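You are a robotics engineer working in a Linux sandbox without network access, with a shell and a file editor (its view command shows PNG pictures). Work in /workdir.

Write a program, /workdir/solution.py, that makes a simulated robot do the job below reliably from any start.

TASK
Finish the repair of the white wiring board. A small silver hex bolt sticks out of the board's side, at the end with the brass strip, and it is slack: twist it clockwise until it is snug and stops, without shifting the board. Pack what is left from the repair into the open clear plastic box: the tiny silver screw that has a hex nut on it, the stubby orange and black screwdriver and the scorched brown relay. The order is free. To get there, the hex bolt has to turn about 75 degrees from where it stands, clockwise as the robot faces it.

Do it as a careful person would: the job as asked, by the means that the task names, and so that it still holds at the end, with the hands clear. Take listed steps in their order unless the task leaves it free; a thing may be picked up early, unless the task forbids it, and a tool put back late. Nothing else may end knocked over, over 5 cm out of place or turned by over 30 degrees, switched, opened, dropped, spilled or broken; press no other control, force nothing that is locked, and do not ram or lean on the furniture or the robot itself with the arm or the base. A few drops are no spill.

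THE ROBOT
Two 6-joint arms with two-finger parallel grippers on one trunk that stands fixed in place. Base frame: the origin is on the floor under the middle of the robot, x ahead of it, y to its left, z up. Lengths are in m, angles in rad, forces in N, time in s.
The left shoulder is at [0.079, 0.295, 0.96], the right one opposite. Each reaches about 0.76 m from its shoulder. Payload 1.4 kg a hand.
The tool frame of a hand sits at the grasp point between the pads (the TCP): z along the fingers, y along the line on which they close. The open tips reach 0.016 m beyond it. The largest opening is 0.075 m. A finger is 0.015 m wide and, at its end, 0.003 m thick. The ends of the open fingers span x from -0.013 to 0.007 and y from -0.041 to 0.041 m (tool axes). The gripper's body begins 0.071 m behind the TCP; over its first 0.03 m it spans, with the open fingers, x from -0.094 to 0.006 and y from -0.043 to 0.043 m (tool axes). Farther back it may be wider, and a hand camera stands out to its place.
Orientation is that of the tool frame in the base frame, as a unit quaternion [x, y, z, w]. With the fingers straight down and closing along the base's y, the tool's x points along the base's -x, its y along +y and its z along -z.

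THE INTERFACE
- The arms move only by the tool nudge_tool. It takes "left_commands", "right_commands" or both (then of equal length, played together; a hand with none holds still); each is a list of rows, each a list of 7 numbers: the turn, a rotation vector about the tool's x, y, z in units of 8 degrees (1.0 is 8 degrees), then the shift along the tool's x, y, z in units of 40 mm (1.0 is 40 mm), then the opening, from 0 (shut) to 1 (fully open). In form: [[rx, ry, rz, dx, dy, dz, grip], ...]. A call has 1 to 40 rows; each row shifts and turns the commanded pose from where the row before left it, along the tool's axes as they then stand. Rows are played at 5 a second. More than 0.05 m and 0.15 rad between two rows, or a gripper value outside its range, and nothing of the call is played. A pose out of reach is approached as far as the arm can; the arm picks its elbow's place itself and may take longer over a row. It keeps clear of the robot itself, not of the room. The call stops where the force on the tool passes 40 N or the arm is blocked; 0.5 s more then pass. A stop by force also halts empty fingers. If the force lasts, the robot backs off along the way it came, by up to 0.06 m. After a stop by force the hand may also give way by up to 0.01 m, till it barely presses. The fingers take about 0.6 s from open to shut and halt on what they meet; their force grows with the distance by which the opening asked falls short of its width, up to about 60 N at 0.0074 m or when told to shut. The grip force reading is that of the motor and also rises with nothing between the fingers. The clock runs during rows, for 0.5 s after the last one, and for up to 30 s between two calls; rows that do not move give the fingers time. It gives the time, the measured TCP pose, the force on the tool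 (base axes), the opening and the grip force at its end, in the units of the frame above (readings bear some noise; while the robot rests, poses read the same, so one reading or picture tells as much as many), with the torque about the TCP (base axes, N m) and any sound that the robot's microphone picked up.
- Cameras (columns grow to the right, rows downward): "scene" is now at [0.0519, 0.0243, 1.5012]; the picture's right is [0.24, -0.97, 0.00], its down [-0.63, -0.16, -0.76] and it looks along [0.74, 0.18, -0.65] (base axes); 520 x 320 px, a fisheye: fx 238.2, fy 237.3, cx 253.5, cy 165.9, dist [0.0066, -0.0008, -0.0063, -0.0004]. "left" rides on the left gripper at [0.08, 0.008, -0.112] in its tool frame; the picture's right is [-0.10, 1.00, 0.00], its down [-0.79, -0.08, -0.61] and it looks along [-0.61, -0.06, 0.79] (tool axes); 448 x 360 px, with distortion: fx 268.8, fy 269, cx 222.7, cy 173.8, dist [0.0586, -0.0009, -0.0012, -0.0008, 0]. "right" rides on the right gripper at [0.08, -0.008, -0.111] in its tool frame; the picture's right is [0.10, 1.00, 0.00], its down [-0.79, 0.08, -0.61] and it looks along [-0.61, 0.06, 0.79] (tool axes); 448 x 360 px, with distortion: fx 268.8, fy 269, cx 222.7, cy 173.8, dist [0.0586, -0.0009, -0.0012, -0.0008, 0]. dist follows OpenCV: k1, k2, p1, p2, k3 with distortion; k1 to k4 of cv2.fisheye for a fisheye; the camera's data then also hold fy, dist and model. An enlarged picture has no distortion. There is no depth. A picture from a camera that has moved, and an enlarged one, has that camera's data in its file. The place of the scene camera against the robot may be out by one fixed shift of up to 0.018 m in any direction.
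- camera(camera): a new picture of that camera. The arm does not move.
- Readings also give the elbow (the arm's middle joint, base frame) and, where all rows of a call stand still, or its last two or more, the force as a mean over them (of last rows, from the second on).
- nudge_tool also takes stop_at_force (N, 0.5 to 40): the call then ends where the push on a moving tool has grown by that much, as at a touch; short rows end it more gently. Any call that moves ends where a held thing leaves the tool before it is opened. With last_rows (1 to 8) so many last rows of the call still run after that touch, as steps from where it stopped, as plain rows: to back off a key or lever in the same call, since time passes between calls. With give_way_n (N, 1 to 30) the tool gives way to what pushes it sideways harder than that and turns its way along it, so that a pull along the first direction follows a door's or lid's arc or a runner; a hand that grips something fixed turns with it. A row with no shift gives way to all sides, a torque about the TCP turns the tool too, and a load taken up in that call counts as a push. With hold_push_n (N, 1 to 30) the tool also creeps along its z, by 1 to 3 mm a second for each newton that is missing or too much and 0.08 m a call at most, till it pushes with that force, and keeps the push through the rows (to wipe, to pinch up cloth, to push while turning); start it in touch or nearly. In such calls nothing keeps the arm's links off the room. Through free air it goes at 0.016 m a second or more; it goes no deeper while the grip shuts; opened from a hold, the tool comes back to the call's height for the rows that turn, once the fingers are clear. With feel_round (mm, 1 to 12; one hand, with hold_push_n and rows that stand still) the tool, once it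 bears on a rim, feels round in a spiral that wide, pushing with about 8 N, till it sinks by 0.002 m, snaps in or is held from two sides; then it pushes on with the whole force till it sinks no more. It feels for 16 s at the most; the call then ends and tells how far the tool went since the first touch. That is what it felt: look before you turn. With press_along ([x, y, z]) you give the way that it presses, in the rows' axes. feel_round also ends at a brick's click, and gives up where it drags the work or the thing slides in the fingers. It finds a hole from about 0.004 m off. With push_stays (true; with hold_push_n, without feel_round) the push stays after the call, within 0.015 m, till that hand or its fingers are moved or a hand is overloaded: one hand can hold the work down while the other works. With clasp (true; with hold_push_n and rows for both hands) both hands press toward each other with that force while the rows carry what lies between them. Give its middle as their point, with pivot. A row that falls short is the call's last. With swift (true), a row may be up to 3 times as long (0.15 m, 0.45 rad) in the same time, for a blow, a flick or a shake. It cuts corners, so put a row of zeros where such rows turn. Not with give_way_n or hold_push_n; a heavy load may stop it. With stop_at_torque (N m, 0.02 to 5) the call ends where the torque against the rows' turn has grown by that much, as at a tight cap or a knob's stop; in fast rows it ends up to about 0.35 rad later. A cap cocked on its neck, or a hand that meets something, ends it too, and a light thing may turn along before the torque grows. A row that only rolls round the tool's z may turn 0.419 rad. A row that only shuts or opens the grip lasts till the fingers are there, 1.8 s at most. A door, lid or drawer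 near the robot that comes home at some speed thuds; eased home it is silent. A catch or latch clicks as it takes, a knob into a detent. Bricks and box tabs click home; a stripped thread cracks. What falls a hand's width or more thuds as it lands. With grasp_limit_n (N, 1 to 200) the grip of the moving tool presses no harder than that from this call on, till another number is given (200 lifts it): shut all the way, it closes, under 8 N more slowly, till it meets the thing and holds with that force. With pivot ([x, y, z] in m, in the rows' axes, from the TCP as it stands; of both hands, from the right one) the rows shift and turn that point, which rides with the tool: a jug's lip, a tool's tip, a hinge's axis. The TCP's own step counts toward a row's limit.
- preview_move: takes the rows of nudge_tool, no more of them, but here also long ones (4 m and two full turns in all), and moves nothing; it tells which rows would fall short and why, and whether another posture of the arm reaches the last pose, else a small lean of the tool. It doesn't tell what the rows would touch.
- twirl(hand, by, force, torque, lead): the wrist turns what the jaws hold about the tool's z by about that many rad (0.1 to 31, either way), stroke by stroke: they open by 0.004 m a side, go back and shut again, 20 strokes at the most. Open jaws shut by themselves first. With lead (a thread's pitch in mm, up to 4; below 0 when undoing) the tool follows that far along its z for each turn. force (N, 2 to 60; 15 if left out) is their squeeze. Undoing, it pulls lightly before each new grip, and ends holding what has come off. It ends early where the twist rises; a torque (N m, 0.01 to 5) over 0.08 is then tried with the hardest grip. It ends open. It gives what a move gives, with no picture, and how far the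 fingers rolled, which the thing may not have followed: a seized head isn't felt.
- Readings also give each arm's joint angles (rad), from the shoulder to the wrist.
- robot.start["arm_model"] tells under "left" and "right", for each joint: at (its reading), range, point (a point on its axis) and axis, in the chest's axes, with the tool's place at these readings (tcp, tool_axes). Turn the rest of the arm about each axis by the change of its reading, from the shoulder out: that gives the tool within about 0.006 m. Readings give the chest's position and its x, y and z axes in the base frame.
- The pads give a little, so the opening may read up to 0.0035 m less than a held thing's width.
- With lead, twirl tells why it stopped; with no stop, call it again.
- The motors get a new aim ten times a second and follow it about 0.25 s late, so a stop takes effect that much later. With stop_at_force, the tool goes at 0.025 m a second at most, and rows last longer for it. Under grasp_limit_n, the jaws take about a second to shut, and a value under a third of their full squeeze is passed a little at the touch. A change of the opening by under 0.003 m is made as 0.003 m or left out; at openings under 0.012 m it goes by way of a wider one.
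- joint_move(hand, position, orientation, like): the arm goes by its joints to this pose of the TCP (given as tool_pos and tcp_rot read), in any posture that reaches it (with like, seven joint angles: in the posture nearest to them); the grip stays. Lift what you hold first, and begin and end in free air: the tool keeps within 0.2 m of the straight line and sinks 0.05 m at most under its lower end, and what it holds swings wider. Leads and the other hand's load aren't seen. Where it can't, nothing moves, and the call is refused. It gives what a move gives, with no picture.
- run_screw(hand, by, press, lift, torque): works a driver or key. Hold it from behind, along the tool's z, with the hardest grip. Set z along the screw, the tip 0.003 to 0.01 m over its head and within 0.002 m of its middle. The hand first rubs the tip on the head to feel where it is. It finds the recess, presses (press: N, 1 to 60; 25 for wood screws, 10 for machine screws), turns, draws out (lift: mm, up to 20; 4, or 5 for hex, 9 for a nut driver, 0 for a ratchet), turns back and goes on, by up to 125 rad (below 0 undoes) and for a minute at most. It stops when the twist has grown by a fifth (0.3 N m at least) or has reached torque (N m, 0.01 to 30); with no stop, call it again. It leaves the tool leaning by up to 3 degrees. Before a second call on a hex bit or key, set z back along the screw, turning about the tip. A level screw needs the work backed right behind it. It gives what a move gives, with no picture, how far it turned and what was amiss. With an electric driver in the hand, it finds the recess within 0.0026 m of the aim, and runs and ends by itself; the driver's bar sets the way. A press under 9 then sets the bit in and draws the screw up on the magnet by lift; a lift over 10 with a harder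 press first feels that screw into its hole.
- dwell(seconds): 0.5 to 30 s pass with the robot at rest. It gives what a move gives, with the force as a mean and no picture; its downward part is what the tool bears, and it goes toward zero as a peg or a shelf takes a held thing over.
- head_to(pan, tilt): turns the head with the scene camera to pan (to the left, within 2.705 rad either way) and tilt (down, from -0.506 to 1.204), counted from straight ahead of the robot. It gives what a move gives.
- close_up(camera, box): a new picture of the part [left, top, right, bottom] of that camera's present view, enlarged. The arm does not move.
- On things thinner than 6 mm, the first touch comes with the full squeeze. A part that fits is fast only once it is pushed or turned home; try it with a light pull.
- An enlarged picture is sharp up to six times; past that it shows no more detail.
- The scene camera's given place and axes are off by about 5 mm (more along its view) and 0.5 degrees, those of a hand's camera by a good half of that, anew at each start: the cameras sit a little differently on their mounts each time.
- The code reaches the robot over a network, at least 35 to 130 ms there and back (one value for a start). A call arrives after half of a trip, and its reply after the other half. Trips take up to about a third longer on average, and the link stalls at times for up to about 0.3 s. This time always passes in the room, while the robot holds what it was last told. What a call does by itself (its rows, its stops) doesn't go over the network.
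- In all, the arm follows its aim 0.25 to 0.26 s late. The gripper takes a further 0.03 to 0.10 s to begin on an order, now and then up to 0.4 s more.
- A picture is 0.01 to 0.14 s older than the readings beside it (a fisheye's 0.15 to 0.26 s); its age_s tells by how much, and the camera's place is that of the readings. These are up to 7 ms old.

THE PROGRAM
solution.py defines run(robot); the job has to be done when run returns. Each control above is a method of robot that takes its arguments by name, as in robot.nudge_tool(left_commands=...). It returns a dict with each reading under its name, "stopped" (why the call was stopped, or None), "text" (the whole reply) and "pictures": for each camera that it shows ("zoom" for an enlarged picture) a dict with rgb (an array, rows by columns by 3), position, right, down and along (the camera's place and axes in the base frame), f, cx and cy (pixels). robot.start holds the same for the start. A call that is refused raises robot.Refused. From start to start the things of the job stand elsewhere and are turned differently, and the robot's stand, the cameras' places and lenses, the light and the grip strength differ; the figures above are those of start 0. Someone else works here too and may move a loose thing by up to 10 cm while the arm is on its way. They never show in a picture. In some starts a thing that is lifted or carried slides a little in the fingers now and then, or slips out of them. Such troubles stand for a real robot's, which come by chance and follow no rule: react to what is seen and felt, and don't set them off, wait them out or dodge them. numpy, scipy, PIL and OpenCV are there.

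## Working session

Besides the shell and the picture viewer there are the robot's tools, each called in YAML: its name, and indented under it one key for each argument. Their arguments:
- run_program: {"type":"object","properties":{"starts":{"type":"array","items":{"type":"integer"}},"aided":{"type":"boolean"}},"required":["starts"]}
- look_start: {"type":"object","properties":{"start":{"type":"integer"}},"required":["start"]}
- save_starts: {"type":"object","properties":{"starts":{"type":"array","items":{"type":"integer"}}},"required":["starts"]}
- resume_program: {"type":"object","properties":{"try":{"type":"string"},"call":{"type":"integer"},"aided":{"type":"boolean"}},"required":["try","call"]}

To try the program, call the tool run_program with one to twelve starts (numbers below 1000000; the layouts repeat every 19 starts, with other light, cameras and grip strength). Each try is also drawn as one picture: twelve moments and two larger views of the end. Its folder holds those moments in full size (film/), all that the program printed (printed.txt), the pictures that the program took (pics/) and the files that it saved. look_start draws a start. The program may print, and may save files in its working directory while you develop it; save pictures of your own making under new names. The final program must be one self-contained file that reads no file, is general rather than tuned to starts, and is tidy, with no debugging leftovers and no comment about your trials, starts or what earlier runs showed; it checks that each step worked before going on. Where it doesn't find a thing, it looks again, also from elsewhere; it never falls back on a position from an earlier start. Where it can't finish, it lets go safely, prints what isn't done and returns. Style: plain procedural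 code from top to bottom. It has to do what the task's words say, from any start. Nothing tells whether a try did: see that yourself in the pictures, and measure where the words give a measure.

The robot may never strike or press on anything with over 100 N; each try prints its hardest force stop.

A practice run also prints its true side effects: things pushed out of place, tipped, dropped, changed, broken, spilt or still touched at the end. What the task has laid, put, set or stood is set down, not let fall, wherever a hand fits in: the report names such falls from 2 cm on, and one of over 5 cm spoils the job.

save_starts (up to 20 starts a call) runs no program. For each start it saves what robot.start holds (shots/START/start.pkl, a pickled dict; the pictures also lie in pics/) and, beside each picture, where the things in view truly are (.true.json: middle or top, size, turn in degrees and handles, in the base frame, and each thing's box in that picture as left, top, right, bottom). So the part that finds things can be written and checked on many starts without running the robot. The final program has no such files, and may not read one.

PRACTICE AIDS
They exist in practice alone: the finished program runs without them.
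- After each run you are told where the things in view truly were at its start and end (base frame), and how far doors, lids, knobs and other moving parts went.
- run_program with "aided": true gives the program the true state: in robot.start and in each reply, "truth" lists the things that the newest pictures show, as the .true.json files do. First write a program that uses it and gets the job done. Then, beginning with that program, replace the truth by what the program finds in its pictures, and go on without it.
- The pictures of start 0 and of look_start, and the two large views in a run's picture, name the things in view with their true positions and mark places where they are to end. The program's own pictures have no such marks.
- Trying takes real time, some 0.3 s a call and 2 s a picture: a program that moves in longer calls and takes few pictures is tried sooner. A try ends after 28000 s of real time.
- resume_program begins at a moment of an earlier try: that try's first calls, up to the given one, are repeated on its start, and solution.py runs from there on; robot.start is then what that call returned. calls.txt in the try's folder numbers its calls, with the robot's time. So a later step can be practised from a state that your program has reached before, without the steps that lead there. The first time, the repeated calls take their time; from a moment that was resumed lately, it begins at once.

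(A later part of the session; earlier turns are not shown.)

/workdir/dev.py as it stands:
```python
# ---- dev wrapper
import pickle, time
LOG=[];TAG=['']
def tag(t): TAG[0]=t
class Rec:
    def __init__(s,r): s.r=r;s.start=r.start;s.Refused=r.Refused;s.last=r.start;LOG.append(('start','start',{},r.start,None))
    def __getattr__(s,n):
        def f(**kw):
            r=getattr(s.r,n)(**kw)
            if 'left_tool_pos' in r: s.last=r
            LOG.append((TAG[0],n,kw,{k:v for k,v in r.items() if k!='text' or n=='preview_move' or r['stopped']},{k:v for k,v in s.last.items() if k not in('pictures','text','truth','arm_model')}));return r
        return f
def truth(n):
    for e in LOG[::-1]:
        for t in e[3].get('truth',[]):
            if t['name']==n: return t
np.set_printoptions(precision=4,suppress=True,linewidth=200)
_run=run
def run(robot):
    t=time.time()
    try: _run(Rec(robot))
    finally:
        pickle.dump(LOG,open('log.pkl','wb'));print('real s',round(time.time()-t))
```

```bash
cd /workdir; ls; wc -l p1_base.py p2_plan.py c1.py dev.py
```

```text
c1.py
dev.py
e1.py
e2.py
e3.py
e4.py
ik2.py
kin.py
lib0.py
mont.py
ortho.py
p1_base.py
p2_plan.py
pics
runs
shots
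show.py
solution.py
start0
v
  137 p1_base.py
  143 p2_plan.py
   49 c1.py
   23 dev.py
  352 total
```

```bash
cd /workdir; cat p1_base.py p2_plan.py
```

```text
"""Tighten the hex bolt of the wiring board and pack the leftovers into the clear box."""
import cv2
import numpy as np
from scipy import ndimage, optimize
from scipy.spatial.transform import Rotation

UP = np.array([0.0, 0.0, 1.0])
DOWNWARD = np.diag([-1.0, 1.0, -1.0])
SIDE = {"left": 1, "right": -1}
FULL_OPENING = 0.075
TIP = 0.016

# The arm: link lengths, and the ranges of bearing, shoulder, elbow bend, wrist pitch, wrist yaw and roll.
UPPER_ARM, FOREARM, WRIST, WRIST_RADIUS = 0.264, 0.2522, 0.074, 0.042
WRIST_IN_TOOL = np.array([-0.0435, 0.0, -0.1665])
JOINT_LOW = np.array([-2.5, -1.53, -1.0, -1.535, -1.535, -2.059])
JOINT_HIGH = np.array([2.5, 2.059, 2.81, 1.535, 1.535, 2.059])


class Failed(Exception):
    """A step did not work out."""


# ---------------------------------------------------------------- geometry

def turn(vector):
    return Rotation.from_rotvec(vector).as_matrix()


def turn_vector(matrix):
    return Rotation.from_matrix(matrix).as_rotvec()


def heading(yaw):
    return np.array([np.cos(yaw), np.sin(yaw), 0.0])


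def attitude(yaw, pitch, slope):
    """Tool axes with the fingers leaning toward yaw by pitch and the closing line sloping by slope."""
    angles = np.stack(np.broadcast_arrays(yaw, slope, -np.asarray(pitch)), -1)
    return Rotation.from_euler("ZXY", angles).as_matrix() @ DOWNWARD


def shoulder(hand):
    return np.array([0.06, 0.3 * SIDE[hand], 0.96])


def joints_of(hand, pos, axes):
    """Joint angles for tool poses, and how far the two long links have to span."""
    wrist = pos + axes @ WRIST_IN_TOOL - shoulder(hand)
    bearing = np.arctan2(wrist[..., 1], wrist[..., 0])
    local = turn(-bearing[..., None] * UP) @ axes
    pitch = np.arctan2(local[..., 0, 2], local[..., 2, 2]) % (2 * np.pi)
    out = np.hypot(wrist[..., 0], wrist[..., 1]) - 0.02 - WRIST * np.sin(pitch)
    rise = wrist[..., 2] - WRIST * np.cos(pitch)
    span = np.hypot(out, rise)
    bend = np.arccos(np.clip((span ** 2 - UPPER_ARM ** 2 - FOREARM ** 2) / (2 * UPPER_ARM * FOREARM), -1, 1))
    lean = np.arctan2(out, rise) - np.arctan2(FOREARM * np.sin(bend), UPPER_ARM + FOREARM * np.cos(bend))
    yaw = -np.arcsin(np.clip(local[..., 1, 2], -1, 1))
    roll = np.arctan2(local[..., 1, 0], local[..., 1, 1])
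    return np.stack([bearing, lean, bend + 0.24, pitch - lean - bend - 0.24, yaw, roll], -1), span


def poses_of(hand, joints):
    """Tool poses for rows of joint angles."""
    bearing, lean, elbow, wrist, yaw, roll = joints.T
    fore, pitch = lean + elbow - 0.24, lean + elbow + wrist
    out = 0.02 + UPPER_ARM * np.sin(lean) + FOREARM * np.sin(fore) + WRIST * np.sin(pitch)
    rise = UPPER_ARM * np.cos(lean) + FOREARM * np.cos(fore) + WRIST * np.cos(pitch)
    axes = turn(bearing[:, None] * UP) @ Rotation.from_euler("YXZ", np.c_[pitch, yaw, roll]).as_matrix()
    pos = shoulder(hand) + np.c_[out * np.cos(bearing), out * np.sin(bearing), rise] - axes @ WRIST_IN_TOOL
    return pos, axes


# ---------------------------------------------------------------- moving

def read_pose(job, hand):
    reply = job["reply"]
    return np.array(reply[hand + "_tool_pos"]), Rotation.from_quat(reply[hand + "_tcp_rot"]).as_matrix()


def true_pose(job, hand):
    """The tool's pose in the frame of the table map, by the error that was last measured."""
    pos, axes = read_pose(job, hand)
    shift, twist = job["error"][hand]
    return pos + shift, axes @ twist


def as_read(job, hand, pos, axes):
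    """What the arm has to read for the tool to be truly at this pose."""
    shift, twist = job["error"][hand]
    return pos - shift, axes @ twist.T


def rows_through(job, hand, poses, step):
    """Rows that lead from the present pose through the given read poses."""
    pos, axes = read_pose(job, hand)
    grip = job["opening"][hand] / FULL_OPENING
    rows = []
    for goal, goal_axes in poses:
        twist = turn_vector(axes.T @ goal_axes)
        count = int(max(np.linalg.norm(goal - pos) / step, np.linalg.norm(twist) / (3 * step))) + 1
        for i in range(count):
            shift = (axes @ turn(twist * i / count)).T @ (goal - pos) / count
            rows.append([*(twist / count / np.radians(8)).tolist(), *(shift / 0.04).tolist(), grip])
        pos, axes = goal, goal_axes
    return rows


def play(job, hand, rows, **options):
    """Plays rows; tells whether all of them ran."""
    for first in range(0, len(rows), 40):
        job["reply"] = job["robot"].nudge_tool(**{hand + "_commands": rows[first:first + 40]}, **options)
        if job["reply"]["stopped"]:
            return False
    return True


def move(job, hand, pos, axes, within=0.003, tries=3, step=0.02, **options):
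    """Goes straight to a true pose and works off what friction and sag leave over."""
    goal = as_read(job, hand, pos, axes)
    for _ in range(tries):
        if not play(job, hand, rows_through(job, hand, [goal], step), **options):
            return False
        now, now_axes = read_pose(job, hand)
        if np.linalg.norm(now - goal[0]) < within and np.linalg.norm(turn_vector(now_axes.T @ goal[1])) < 0.03:
            break
    return np.linalg.norm(now - goal[0]) < within + 0.006


def set_opening(job, hand, width, **options):
    """Opens or shuts the fingers; gives the opening that they reach."""
    job["opening"][hand] = float(np.clip(width, 0, FULL_OPENING))
    play(job, hand, [[0, 0, 0, 0, 0, 0, job["opening"][hand] / FULL_OPENING]] * 4, **options)
    return job["reply"][hand + "_grip_width"]


# ---------------------------------------------------------------- keeping clear

# A finger's outline: height along the tool's z, the x of its sloping edge, and its thickness.
FINGER = [(0.016, -0.004, 0.003), (0.006, -0.014, 0.0045), (-0.004, -0.023, 0.006), (-0.014, -0.033, 0.0075),
          (-0.024, -0.043, 0.012), (-0.033, -0.052, 0.015), (-0.042, -0.065, 0.017), (-0.055, -0.09, 0.021),
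          (-0.07, -0.094, 0.021)]
PLATE = (np.array([0.0, 0.0, 0.825]), 0.0, np.array([0.16, 0.42, 0.025]))
BOX_HALF, BOX_HEIGHT, BOX_CORNER = np.array([0.081, 0.045]), 0.061, 0.024
BOX_FLOOR_HALF, BOX_LIP, BOX_BOTTOM = np.array([0.069, 0.033]), 0.005, 0.003
CLUTTER_HEIGHT = 0.06


def finger_points(opening):
    return np.array([[x, side * (opening / 2 + thick), z] for z, back, thick in FINGER
                     for x in (0.006, back) for side in (-1, 1)])


def body_points(hand):
    """Points on the gripper's body, the camera and its boom."""
    body = [[x, y, z] for x in (-0.094, -0.044, 0.006) for y in (-0.043, 0.0, 0.043) for z in (-0.075, -0.1)]
    camera = [[0.088 + x, 0.009 * SIDE[hand] + y, -0.122 + z] for y in (-0.015, 0.015)
              for x, z in ((-0.019, 0), (0.019, 0), (0, -0.019), (0, 0.019))]
    boom = [[x, 0.005 * SIDE[hand], -0.113] for x in (0.015, 0.035, 0.055)]
    motor = [[-0.0435 + x, y, -0.17] for x, y in ((-0.035, 0), (0.035, 0), (0, -0.035), (0, 0.035))]
    return np.array(body + camera + boom + motor)


def placed(points, pos, axes):
    return pos[..., None, :] + points @ np.swapaxes(axes, -1, -2)


def outside(*gaps):
    """Signed distance from a solid, given the signed gaps along its square axes."""
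    return np.sqrt(sum(np.maximum(gap, 0) ** 2 for gap in gaps)) + np.minimum(np.maximum.reduce(gaps), 0)


def block_distance(points, block):
    centre, yaw, half = block
    return outside(*np.moveaxis(np.abs((points - centre) @ turn(yaw * UP)) - half, -1, 0))


def board_blocks(job):
    """The table, the board, its brass strip and its fittings, as seen from the bolt's head."""
    head, yaw = job["board"]
    spans = [((0.02, 1.0), (-0.45, 1.2), (-0.06, -0.009)), ((0.0175, 0.42), (-0.23, 0.02), (-0.009, 0.009)),
             ((0.032, 0.048), (-0.23, 0.012), (0, 0.023)), ((0.055, 0.42), (-0.23, -0.01), (0, 0.04)),
             ((0.055, 0.42), (-0.22, -0.038), (0, 0.076)), ((0.16, 0.38), (0, 0.06), (0, 0.035))]
    return [(head + turn(yaw * UP) @ np.mean(span, 1), yaw, np.diff(span)[:, 0] / 2) for span in spans]


def box_block(job):
    centre, yaw = job["box"]
    return centre + UP * BOX_HEIGHT / 2, yaw, np.append(BOX_HALF, BOX_HEIGHT / 2)


def room_distance(job, hand, points, blocks):
    """Distance of points from the blocks, the robot's own plate and the other things on the table."""
    gaps = [block_distance(points, block) for block in blocks]
    gaps.append(block_distance(points - job["error"][hand][0], PLATE))
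    cells = np.clip(np.round((points[..., :2] - MAP_CORNER) / MAP_CELL).astype(int), 0, np.array(MAP_SHAPE) - 1)
    gaps.append(outside(job["clutter"][cells[..., 0], cells[..., 1]], points[..., 2] - job["table"] - CLUTTER_HEIGHT))
    return np.minimum.reduce(gaps).min(-1)


def pit_distance(job, points):
    """Distance of points from the walls of the box, for points that belong inside or above it."""
    centre, yaw = job["box"]
    local = (points - centre) @ turn(yaw * UP)
    rise = np.clip(local[..., 2:] / BOX_HEIGHT, 0, 1)
    gaps = np.abs(local[..., :2]) - BOX_FLOOR_HALF - rise * (BOX_HALF - BOX_LIP - BOX_FLOOR_HALF) + 0.015
    return outside(0.015 - outside(gaps[..., 0], gaps[..., 1]), local[..., 2] - BOX_HEIGHT).min(-1)


def shortfall(value, wanted):
    """Zero where the value is as large as wanted, one where it is zero, and growing fast beyond."""
    return np.maximum(1 - value / wanted, 0) ** 2


def arm_cost(job, hand, pos, axes):
    """Grows as true poses come near the ends of the arm's reach and joints, or bring the wrist to the plate."""
    pos, axes = as_read(job, hand, pos, axes)
    joints, span = joints_of(hand, pos, axes)
    slack, room = UPPER_ARM + FOREARM - span, np.minimum(joints - JOINT_LOW, JOINT_HIGH - joints).min(-1)
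    wrist = block_distance(pos + axes @ WRIST_IN_TOOL, PLATE) - WRIST_RADIUS
    return (0.5 * shortfall(slack, 0.03) + 4 * shortfall(slack, 0.004) + 4 * shortfall(room, 0.15)
            + 4 * shortfall(wrist, 0.015))


def search(cost, low, high, rng, count=2500, rounds=7):
    """Finds a low value of cost(rows of parameters) by sampling ever closer round the best ones."""
    low, high = np.array(low, float), np.array(high, float)
    pool = rng.uniform(low, high, (count, len(low)))
    values = cost(pool)
    for i in range(rounds):
        best = np.argsort(values)[:max(24 >> i, 3)]
        spread = (high - low) * 0.12 * 0.68 ** i
        fresh = np.clip(rng.normal(pool[rng.choice(best, count // 6)], spread), low, high)
        pool, values = np.r_[pool[best], fresh], np.r_[values[best], cost(fresh)]
    return pool[values.argmin()], values.min()


def plan_way(job, hand, pos, axes, load):
    """Read poses of a bowed way in joint space to a true pose, clear of everything known."""
    ends = [joints_of(hand, *read_pose(job, hand))[0], joints_of(hand, *as_read(job, hand, pos, axes))[0]]
    points = np.r_[finger_points(job["opening"][hand]), body_points(hand), load]
    blocks = board_blocks(job) + [box_block(job)]
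    shift, twist = job["error"][hand]

    def way(bows, count):
        s = 0.5 - 0.5 * np.cos(np.linspace(0, np.pi, count))[:, None]
        bow = sum(np.sin((k + 1) * np.pi * s) * bows[:, None, 6 * k:6 * k + 6] / (k + 1) for k in range(3))
        at, at_axes = poses_of(hand, (ends[0] + s * (ends[1] - ends[0]) + bow).reshape(-1, 6))
        gap = room_distance(job, hand, placed(points, at + shift, at_axes @ twist), blocks)
        return at, at_axes, gap, arm_cost(job, hand, at + shift, at_axes @ twist)

    def cost(bow):
        bows = bow + np.r_[np.zeros((1, 18)), np.eye(18) * 0.004]
        gap, strain = way(bows, 26)[2:]
        total = (shortfall(gap, 0.035) + 4 * shortfall(gap, 0.012) + strain).reshape(19, -1).sum(1)
        total = np.log(1 + total + (bows ** 2).sum(1))
        return total[0], (total[1:] - total[0]) / 0.004

    for attempt in range(6):
        first = job["rng"].normal(0, 0.08 * attempt, 18)
        bow = optimize.minimize(cost, first, jac=True, method="L-BFGS-B", options={"maxfun": 50, "ftol": 1e-3}).x
        at, at_axes, gap, strain = way(bow[None], 300)
        if gap.min() > min(gap[0], gap[-1], 0.011) - 0.003 and strain.max() < max(strain[0], strain[-1]) + 3:
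            return at, at_axes
    raise Failed("no clear way for the %s hand" % hand)


def travel(job, hand, pos, axes, load=np.zeros((0, 3)), step=0.03):
    """Takes the hand to a true pose round whatever is in the way."""
    at, at_axes = plan_way(job, hand, pos, axes, load)
    length = np.maximum(np.linalg.norm(np.diff(at, axis=0), axis=1),
                        np.linalg.norm(turn_vector(at_axes[1:] @ at_axes[:-1].swapaxes(1, 2)), axis=1) / 3)
    ease = np.minimum(np.cumsum(length), np.cumsum(length[::-1])[::-1])
    count = np.cumsum(length / np.minimum(0.008 + 0.3 * ease, 0.8 * step))
    marks = np.r_[np.nonzero(np.diff(np.floor(count)))[0] + 1, -1]
    rows = rows_through(job, hand, list(zip(at[marks], at_axes[marks])), step)
    return play(job, hand, rows) and move(job, hand, pos, axes, tries=2)
```

```bash
cd /workdir; cat c1.py dev.py mont.py show.py ortho.py lib0.py; ls runs; ls runs/007_start2 runs/007_start2/pics | head -80
```

```text
MAP_CORNER,MAP_CELL,MAP_SHAPE=np.array([0.05,-0.6]),0.001,(850,1450)
def project(p,X):
    X=np.atleast_2d(X)-p['position'];c=np.c_[X@p['right'],X@p['down'],X@p['along']]
    K=np.array([[p['f'],0,p['cx']],[0,p.get('fy',p['f']),p['cy']],[0,0,1.]])
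    if p.get('model')=='fisheye': return cv2.fisheye.projectPoints(c[None],np.zeros(3),np.zeros(3),K,np.array(p['dist']))[0][0]
    return cv2.projectPoints(c,np.zeros(3),np.zeros(3),K,np.array(p.get('dist',np.zeros(5))))[0][:,0]
def zoom(robot,c,uv,w):
    W,H=(520,320) if c=='scene' else (448,360)
    h=w if c=='scene' else w*0.8
    x=np.clip(uv[0]-w/2,0,W-w);y=np.clip(uv[1]-h/2,0,H-h)
    return robot.close_up(camera=c,box=[int(x),int(y),int(x+w),int(y+h)])['pictures']['zoom']
def park_pose(hand):
    b=1.75*SIDE[hand]
    return shoulder(hand)+0.26*heading(b)+0.04*UP,attitude(b,0.0,0.0)
def run(robot):
    job={'robot':robot,'reply':robot.start,'opening':{'left':0.075,'right':0.075},'error':{h:(np.zeros(3),np.eye(3)) for h in SIDE},'table':0.705,'clutter':np.full(MAP_SHAPE,1.0)}
    rng=job['rng']=np.random.default_rng(0)
    job['board']=(np.array([3,0,0.714]),0.);job['box']=(np.array([3,0,0.705]),0.)
    for h in SIDE:
        tag('tips_'+h);b=0.2*SIDE[h]
        travel(job,h,shoulder(h)+0.38*heading(b)+0.1*UP,attitude(b,1.05,0.),step=0.045)
        for w in (0.075,0.03):
            set_opening(job,h,w);zoom(robot,h,(226,150),200)
        tag('park');travel(job,h,*park_pose(h),step=0.045)
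    tag('wide');robot.head_to(pan=0.3,tilt=0.98);wide=robot.camera(camera='scene')['pictures']['scene']
    b=truth('hex bolt');u=-np.array(b['axis']);yaw=np.arctan2(u[1],u[0]);H=np.array(b['centre'])-0.007*heading(yaw)
    job['board']=(H,yaw);t=truth('lidded parts box');job['box']=(np.array([*t['centre'][:2],0.705]),np.radians(t['yaw']))
    tag('tile')
    for a in (0.1,0.36):
        for c in (-0.13,0.15,0.43):
            zoom(robot,'scene',project(wide,H+turn(yaw*UP)@[a,c,0])[0],100)
    h='right';set_opening(job,h,0.04)
    tag('boardlook');ok=travel(job,h,H+turn(yaw*UP)@[0.03,0.03,0.11],attitude(yaw,0.15 if np.linalg.norm(H-shoulder(h))<0.53 else 0.45,0.));robot.camera(camera=h)
    tag('park');travel(job,h,*park_pose(h),step=0.045)
    h='left';set_opening(job,h,0.05)
    for n in ('spare screw with nut','stubby screwdriver','scorched relay','lidded parts box'):
        t=truth(n)
        if t is None: print('no',n);continue
        C=np.array(t.get('handles',[t['centre']])[0]);C[2]=0.722;bear=np.arctan2(*(C-shoulder(h))[1::-1])
        pts=np.r_[finger_points(0.05),body_points(h)]
        def cost(x):
            A=attitude(bear+x[:,0],x[:,1],0*x[:,0]);P=C-0.008*A[:,:,2]
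            return arm_cost(job,h,P,A)+x[:,1]**2+0.1*x[:,0]**2+shortfall(room_distance(job,h,placed(pts,P+UP*0.04,A),[] if 'box' in n else [box_block(job)]),0.02)
        x,v=search(cost,[-1.5,0],[1.5,0.85],rng,600);A=attitude(bear+x[0],x[1],0.)
        for up in ((0.09,) if 'box' in n else (0.06,)):
            tag('hover '+n);ok=travel(job,h,C-0.008*A[:,2]+UP*up,A);robot.camera(camera=h)
        ok or print(n,ok)
        move(job,h,C-0.02*A[:,2]+UP*0.11,A,tries=1)
    tag('park');pass
# ---- dev wrapper
import pickle, time
LOG=[];TAG=['']
def tag(t): TAG[0]=t
class Rec:
    def __init__(s,r): s.r=r;s.start=r.start;s.Refused=r.Refused;s.last=r.start;LOG.append(('start','start',{},r.start,None))
    def __getattr__(s,n):
        def f(**kw):
            r=getattr(s.r,n)(**kw)
            if 'left_tool_pos' in r: s.last=r
            LOG.append((TAG[0],n,kw,{k:v for k,v in r.items() if k!='text' or n=='preview_move' or r['stopped']},{k:v for k,v in s.last.items() if k not in('pictures','text','truth','arm_model')}));return r
        return f
def truth(n):
    for e in LOG[::-1]:
        for t in e[3].get('truth',[]):
            if t['name']==n: return t
np.set_printoptions(precision=4,suppress=True,linewidth=200)
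_run=run
def run(robot):
    t=time.time()
    try: _run(Rec(robot))
    finally:
        pickle.dump(LOG,open('log.pkl','wb'));print('real s',round(time.time()-t))
import sys,cv2,numpy as np
def mont(files,out,cols=3,w=500):
    ims=[]
    for f in files:
        im=cv2.imread(f) if isinstance(f,str) else f
        im=cv2.resize(im,(w,int(im.shape[0]*w/im.shape[1])),interpolation=cv2.INTER_AREA if im.shape[1]>w else cv2.INTER_CUBIC)
        if isinstance(f,str): cv2.putText(im,'/'.join(f.split('/')[-3::2])[:-4],(3,14),0,0.45,(0,255,255),1)
        ims.append(im)
    rows=[]
    for i in range(0,len(ims),cols):
        r=ims[i:i+cols]; h=max(x.shape[0] for x in r)
        r=[np.pad(x,((0,h-x.shape[0]),(0,0),(0,0))) for x in r]
        r+= [np.zeros((h,w,3),np.uint8)]*(cols-len(r))
        rows.append(np.hstack(r))
    cv2.imwrite(out,np.vstack(rows))
if __name__=='__main__':
    mont(sys.argv[3:],'/workdir/v/a.png',int(sys.argv[1]),int(sys.argv[2]))
import sys,pickle,numpy as np
from scipy.spatial.transform import Rotation as Ro
np.set_printoptions(precision=3,suppress=True,linewidth=200)
def show(run,pat='',lo=0,hi=9999):
  L=pickle.load(open(f'/workdir/runs/{run}/log.pkl','rb'))
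  for i,(t,n,kw,r,s) in enumerate(L):
    if pat in t and lo<=i<=hi and n=='nudge_tool':
        h='left' if 'left_commands' in kw else 'right'
        A=Ro.from_quat(r[h+'_tcp_rot']).as_matrix()@np.diag([-1,1,-1]);e=Ro.from_matrix(A).as_euler('ZXY',degrees=True)*[1,1,-1]
        print(i,t[:12],h[0],len(kw[h+'_commands']),np.array(r[h+'_tool_pos']),e.round(0),r[h+'_force'],r[h+'_grip_width'],(r['stopped'] or '')[:110],[str(v)[:90] for k,v in r.items() if 'reach' in k or 'sound' in k] or '')
if __name__=='__main__': show(sys.argv[1],*sys.argv[2:3],*map(int,sys.argv[3:]))
from lib0 import *
def ortho(pics,x0=0.05,x1=0.95,y0=-0.55,y1=0.85,res=0.001,z=0.705):
    xs=np.arange(x1,x0,-res);ys=np.arange(y1,y0,-res)
    X=np.stack([*np.meshgrid(xs,ys,indexing='ij'),np.full((len(xs),len(ys)),z)],-1)
    out=np.zeros(X.shape,np.uint8)
    for p in pics:
        if 'dist' in p: uv=proj(p,X.reshape(-1,3)).reshape(*X.shape[:2],2).astype(np.float32)
        else:
            D=X-p['position'];d=D@p['along'];uv=np.stack([D@p['right']/d*p['f']+p['cx'],D@p['down']/d*p['f']+p['cy']],-1).astype(np.float32)
        h,w=p['rgb'].shape[:2];m=(uv[...,0]>0)&(uv[...,0]<w-1)&(uv[...,1]>0)&(uv[...,1]<h-1)
        out[m]=cv2.remap(p['rgb'],uv[...,0],uv[...,1],cv2.INTER_LINEAR)[m]
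    return out
def pics(log,name): return [list(r['pictures'].values())[0] for n,r,s in log if n==name]
def rect(p,c,yaw,z,su,sv,res):
    u=np.array([np.cos(yaw),np.sin(yaw),0]);v=np.array([-u[1],u[0],0])
    a=np.arange(su[0],su[1],res);b=np.arange(sv[1],sv[0],-res)
    X=np.array([c[0],c[1],z])+a[None,:,None]*u+b[:,None,None]*v
    uv=proj(p,X.reshape(-1,3)).reshape(*X.shape[:2],2).astype(np.float32)
    return cv2.remap(p['rgb'],uv[...,0],uv[...,1],cv2.INTER_CUBIC)
def ticks(o,su,sv,res,step=0.02):
    o=o[:,:,::-1].copy()
    for t in np.arange(-1,1,step):
        c=int(round((t-su[0])/res));cv2.line(o,(c,0),(c,o.shape[0]),(0,200,0),1);cv2.putText(o,str(int(round(t*1000))),(c+1,12),0,0.35,(0,255,255))
        c=int(round((sv[1]-t)/res));cv2.line(o,(0,c),(o.shape[1],c),(0,200,0),1);cv2.putText(o,str(int(round(t*1000))),(0,c-2),0,0.35,(0,255,255))
    return o
import pickle, numpy as np, time, os
from scipy.spatial.transform import Rotation as Ro
np.set_printoptions(precision=4,suppress=True,linewidth=200)
S={'log':[]}
def pose(h): return np.array(S['r'][h+'_tool_pos']),Ro.from_quat(S['r'][h+'_tcp_rot']).as_matrix()
def keep(r,name=''):
    if 'left_tool_pos' in r: S['r']=r
    S['log'].append((name,r,{k:v for k,v in S['r'].items() if k not in('pictures','text','truth')})); return r
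def rows_to(P0,A0,P,A,g,step=0.04,turn=0.12):
    w=Ro.from_matrix(A0.T@A).as_rotvec()
    n=int(max(1,np.ceil(np.linalg.norm(P-P0)/step),np.ceil(np.linalg.norm(w)/turn)))
    return [[*(w/n/np.radians(8)).tolist(),*((A0@Ro.from_rotvec(w*i/n).as_matrix()).T@(P-P0)/n/0.04).tolist(),g] for i in range(n)]
def go(h,P,A,g,n=1,**kw):
    for i in range(n):
        r=keep(S['robot'].nudge_tool(**{h+'_commands':rows_to(*pose(h),np.array(P),A,g)},**kw),'go')
        p,a=pose(h)
        print('go',h,'err',(p-P)*1000,np.degrees(Ro.from_matrix(a@A.T).as_rotvec()).round(1),r[h+'_force'],r['stopped'] or '',[k for k in r if 'short' in k])
    return r
def frame(yaw,tilt):
    u=np.array([np.cos(yaw),np.sin(yaw),0]);z=u*np.cos(tilt)+np.array([0,0,-np.sin(tilt)]);y=np.cross([0,0,1],u)
    return np.c_[np.cross(y,z),y,z]
import cv2
def proj(p,X):
    X=np.atleast_2d(X)-p['position'];c=np.c_[X@p['right'],X@p['down'],X@p['along']]
    K=np.array([[p['f'],0,p['cx']],[0,p.get('fy',p['f']),p['cy']],[0,0,1.]])
    if p.get('model')=='fisheye': return cv2.fisheye.projectPoints(c[None],np.zeros(3),np.zeros(3),K,np.array(p['dist']))[0][0]
    return cv2.projectPoints(c,np.zeros(3),np.zeros(3),K,np.array(p.get('dist',np.zeros(5))))[0][:,0]
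def ray(p,uv):
    uv=np.array(uv,float).reshape(-1,1,2)
    K=np.array([[p['f'],0,p['cx']],[0,p.get('fy',p['f']),p['cy']],[0,0,1.]])
    n=(cv2.fisheye.undistortPoints(uv,K,np.array(p['dist'])) if p.get('model')=='fisheye' else cv2.undistortPoints(uv,K,np.array(p.get('dist',np.zeros(5)))))[:,0]
    return n[:,:1]*p['right']+n[:,1:]*p['down']+p['along']
def cam(c,name=''): return keep(S['robot'].camera(camera=c),name)['pictures'][c]
def zoom(c,uv,w,name=''):
    W,H=(520,320) if c=='scene' else (448,360)
    h=w if c=='scene' else w*0.8
    x=np.clip(uv[0]-w/2,0,W-w);y=np.clip(uv[1]-h/2,0,H-h)
    return keep(S['robot'].close_up(camera=c,box=[int(x),int(y),int(x+w),int(y+h)]),name)['pictures']['zoom']
def truth(n):
    for _,r,_ in S['log'][::-1]:
        for t in r.get('truth',[]):
            if t['name']==n: return t
def run(robot):
    S['robot']=robot;keep(robot.start,'start')
    try: main(robot)
    finally: pickle.dump(S['log'],open('log.pkl','wb'))
002_start0
003_start0
004_start14
005_start1
006_start1
006_start15
007_start10
007_start11
007_start16
007_start2
007_start4
007_start9
runs/007_start2:
calls.txt
film
film.png
log.pkl
pics
printed.txt
solution.py

runs/007_start2/pics:
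000_left.json
000_left.png
000_right.json
000_right.png
000_scene.json
000_scene.png
005_zoom.json
005_zoom.png
007_zoom.json
007_zoom.png
015_zoom.json
015_zoom.png
017_zoom.json
017_zoom.png
022_scene.json
022_scene.png
023_zoom.json
023_zoom.png
024_zoom.json
024_zoom.png
025_zoom.json
025_zoom.png
026_zoom.json
026_zoom.png
027_zoom.json
027_zoom.png
028_zoom.json
028_zoom.png
033_right.json
033_right.png
042_left.json
042_left.png
048_left.json
048_left.png
054_left.json
054_left.png
059_left.json
059_left.png
```

```bash
cd /workdir; python mont.py 3 520 runs/007_start2/pics/02[2-8]_*.png runs/007_start2/pics/033_right.png runs/007_start2/pics/042_left.png; cp v/a.png v/b.png; python mont.py 4 400 runs/007_start{2,4,9,10}/pics/0{05,07,15,17}_zoom.png 2>&1 | tail -1; ls runs/007_start*/pics/*zoom.png | wc -l
```

```text
60
```

View /workdir/v/b.png

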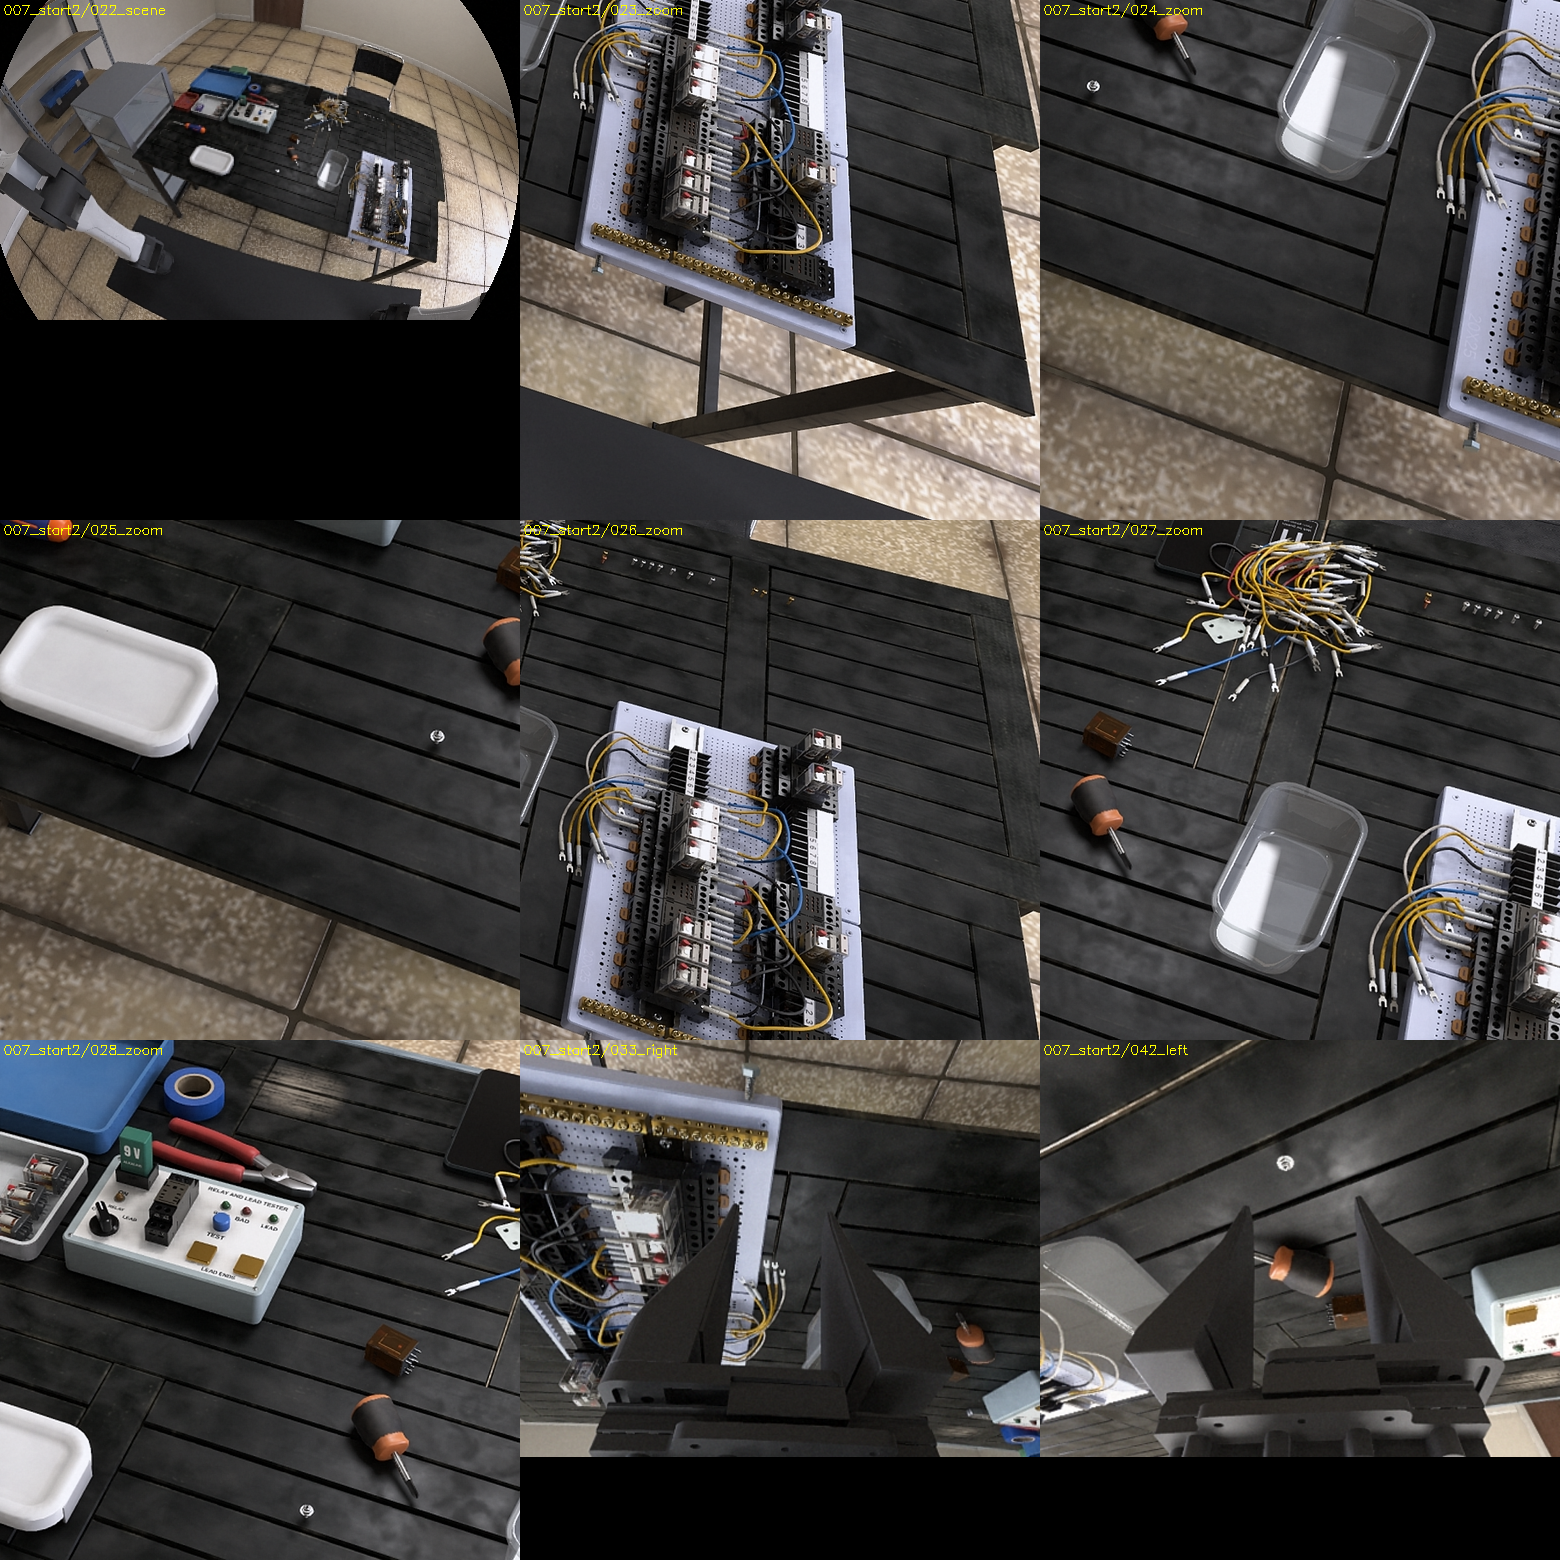

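```bash
cd /workdir; F=""; for s in 2 4 9 10 11 16; do F="$F $(ls runs/007_start$s/pics/*zoom.png | head -4)"; done; python mont.py 4 380 $F
```

```text
(no output)
```

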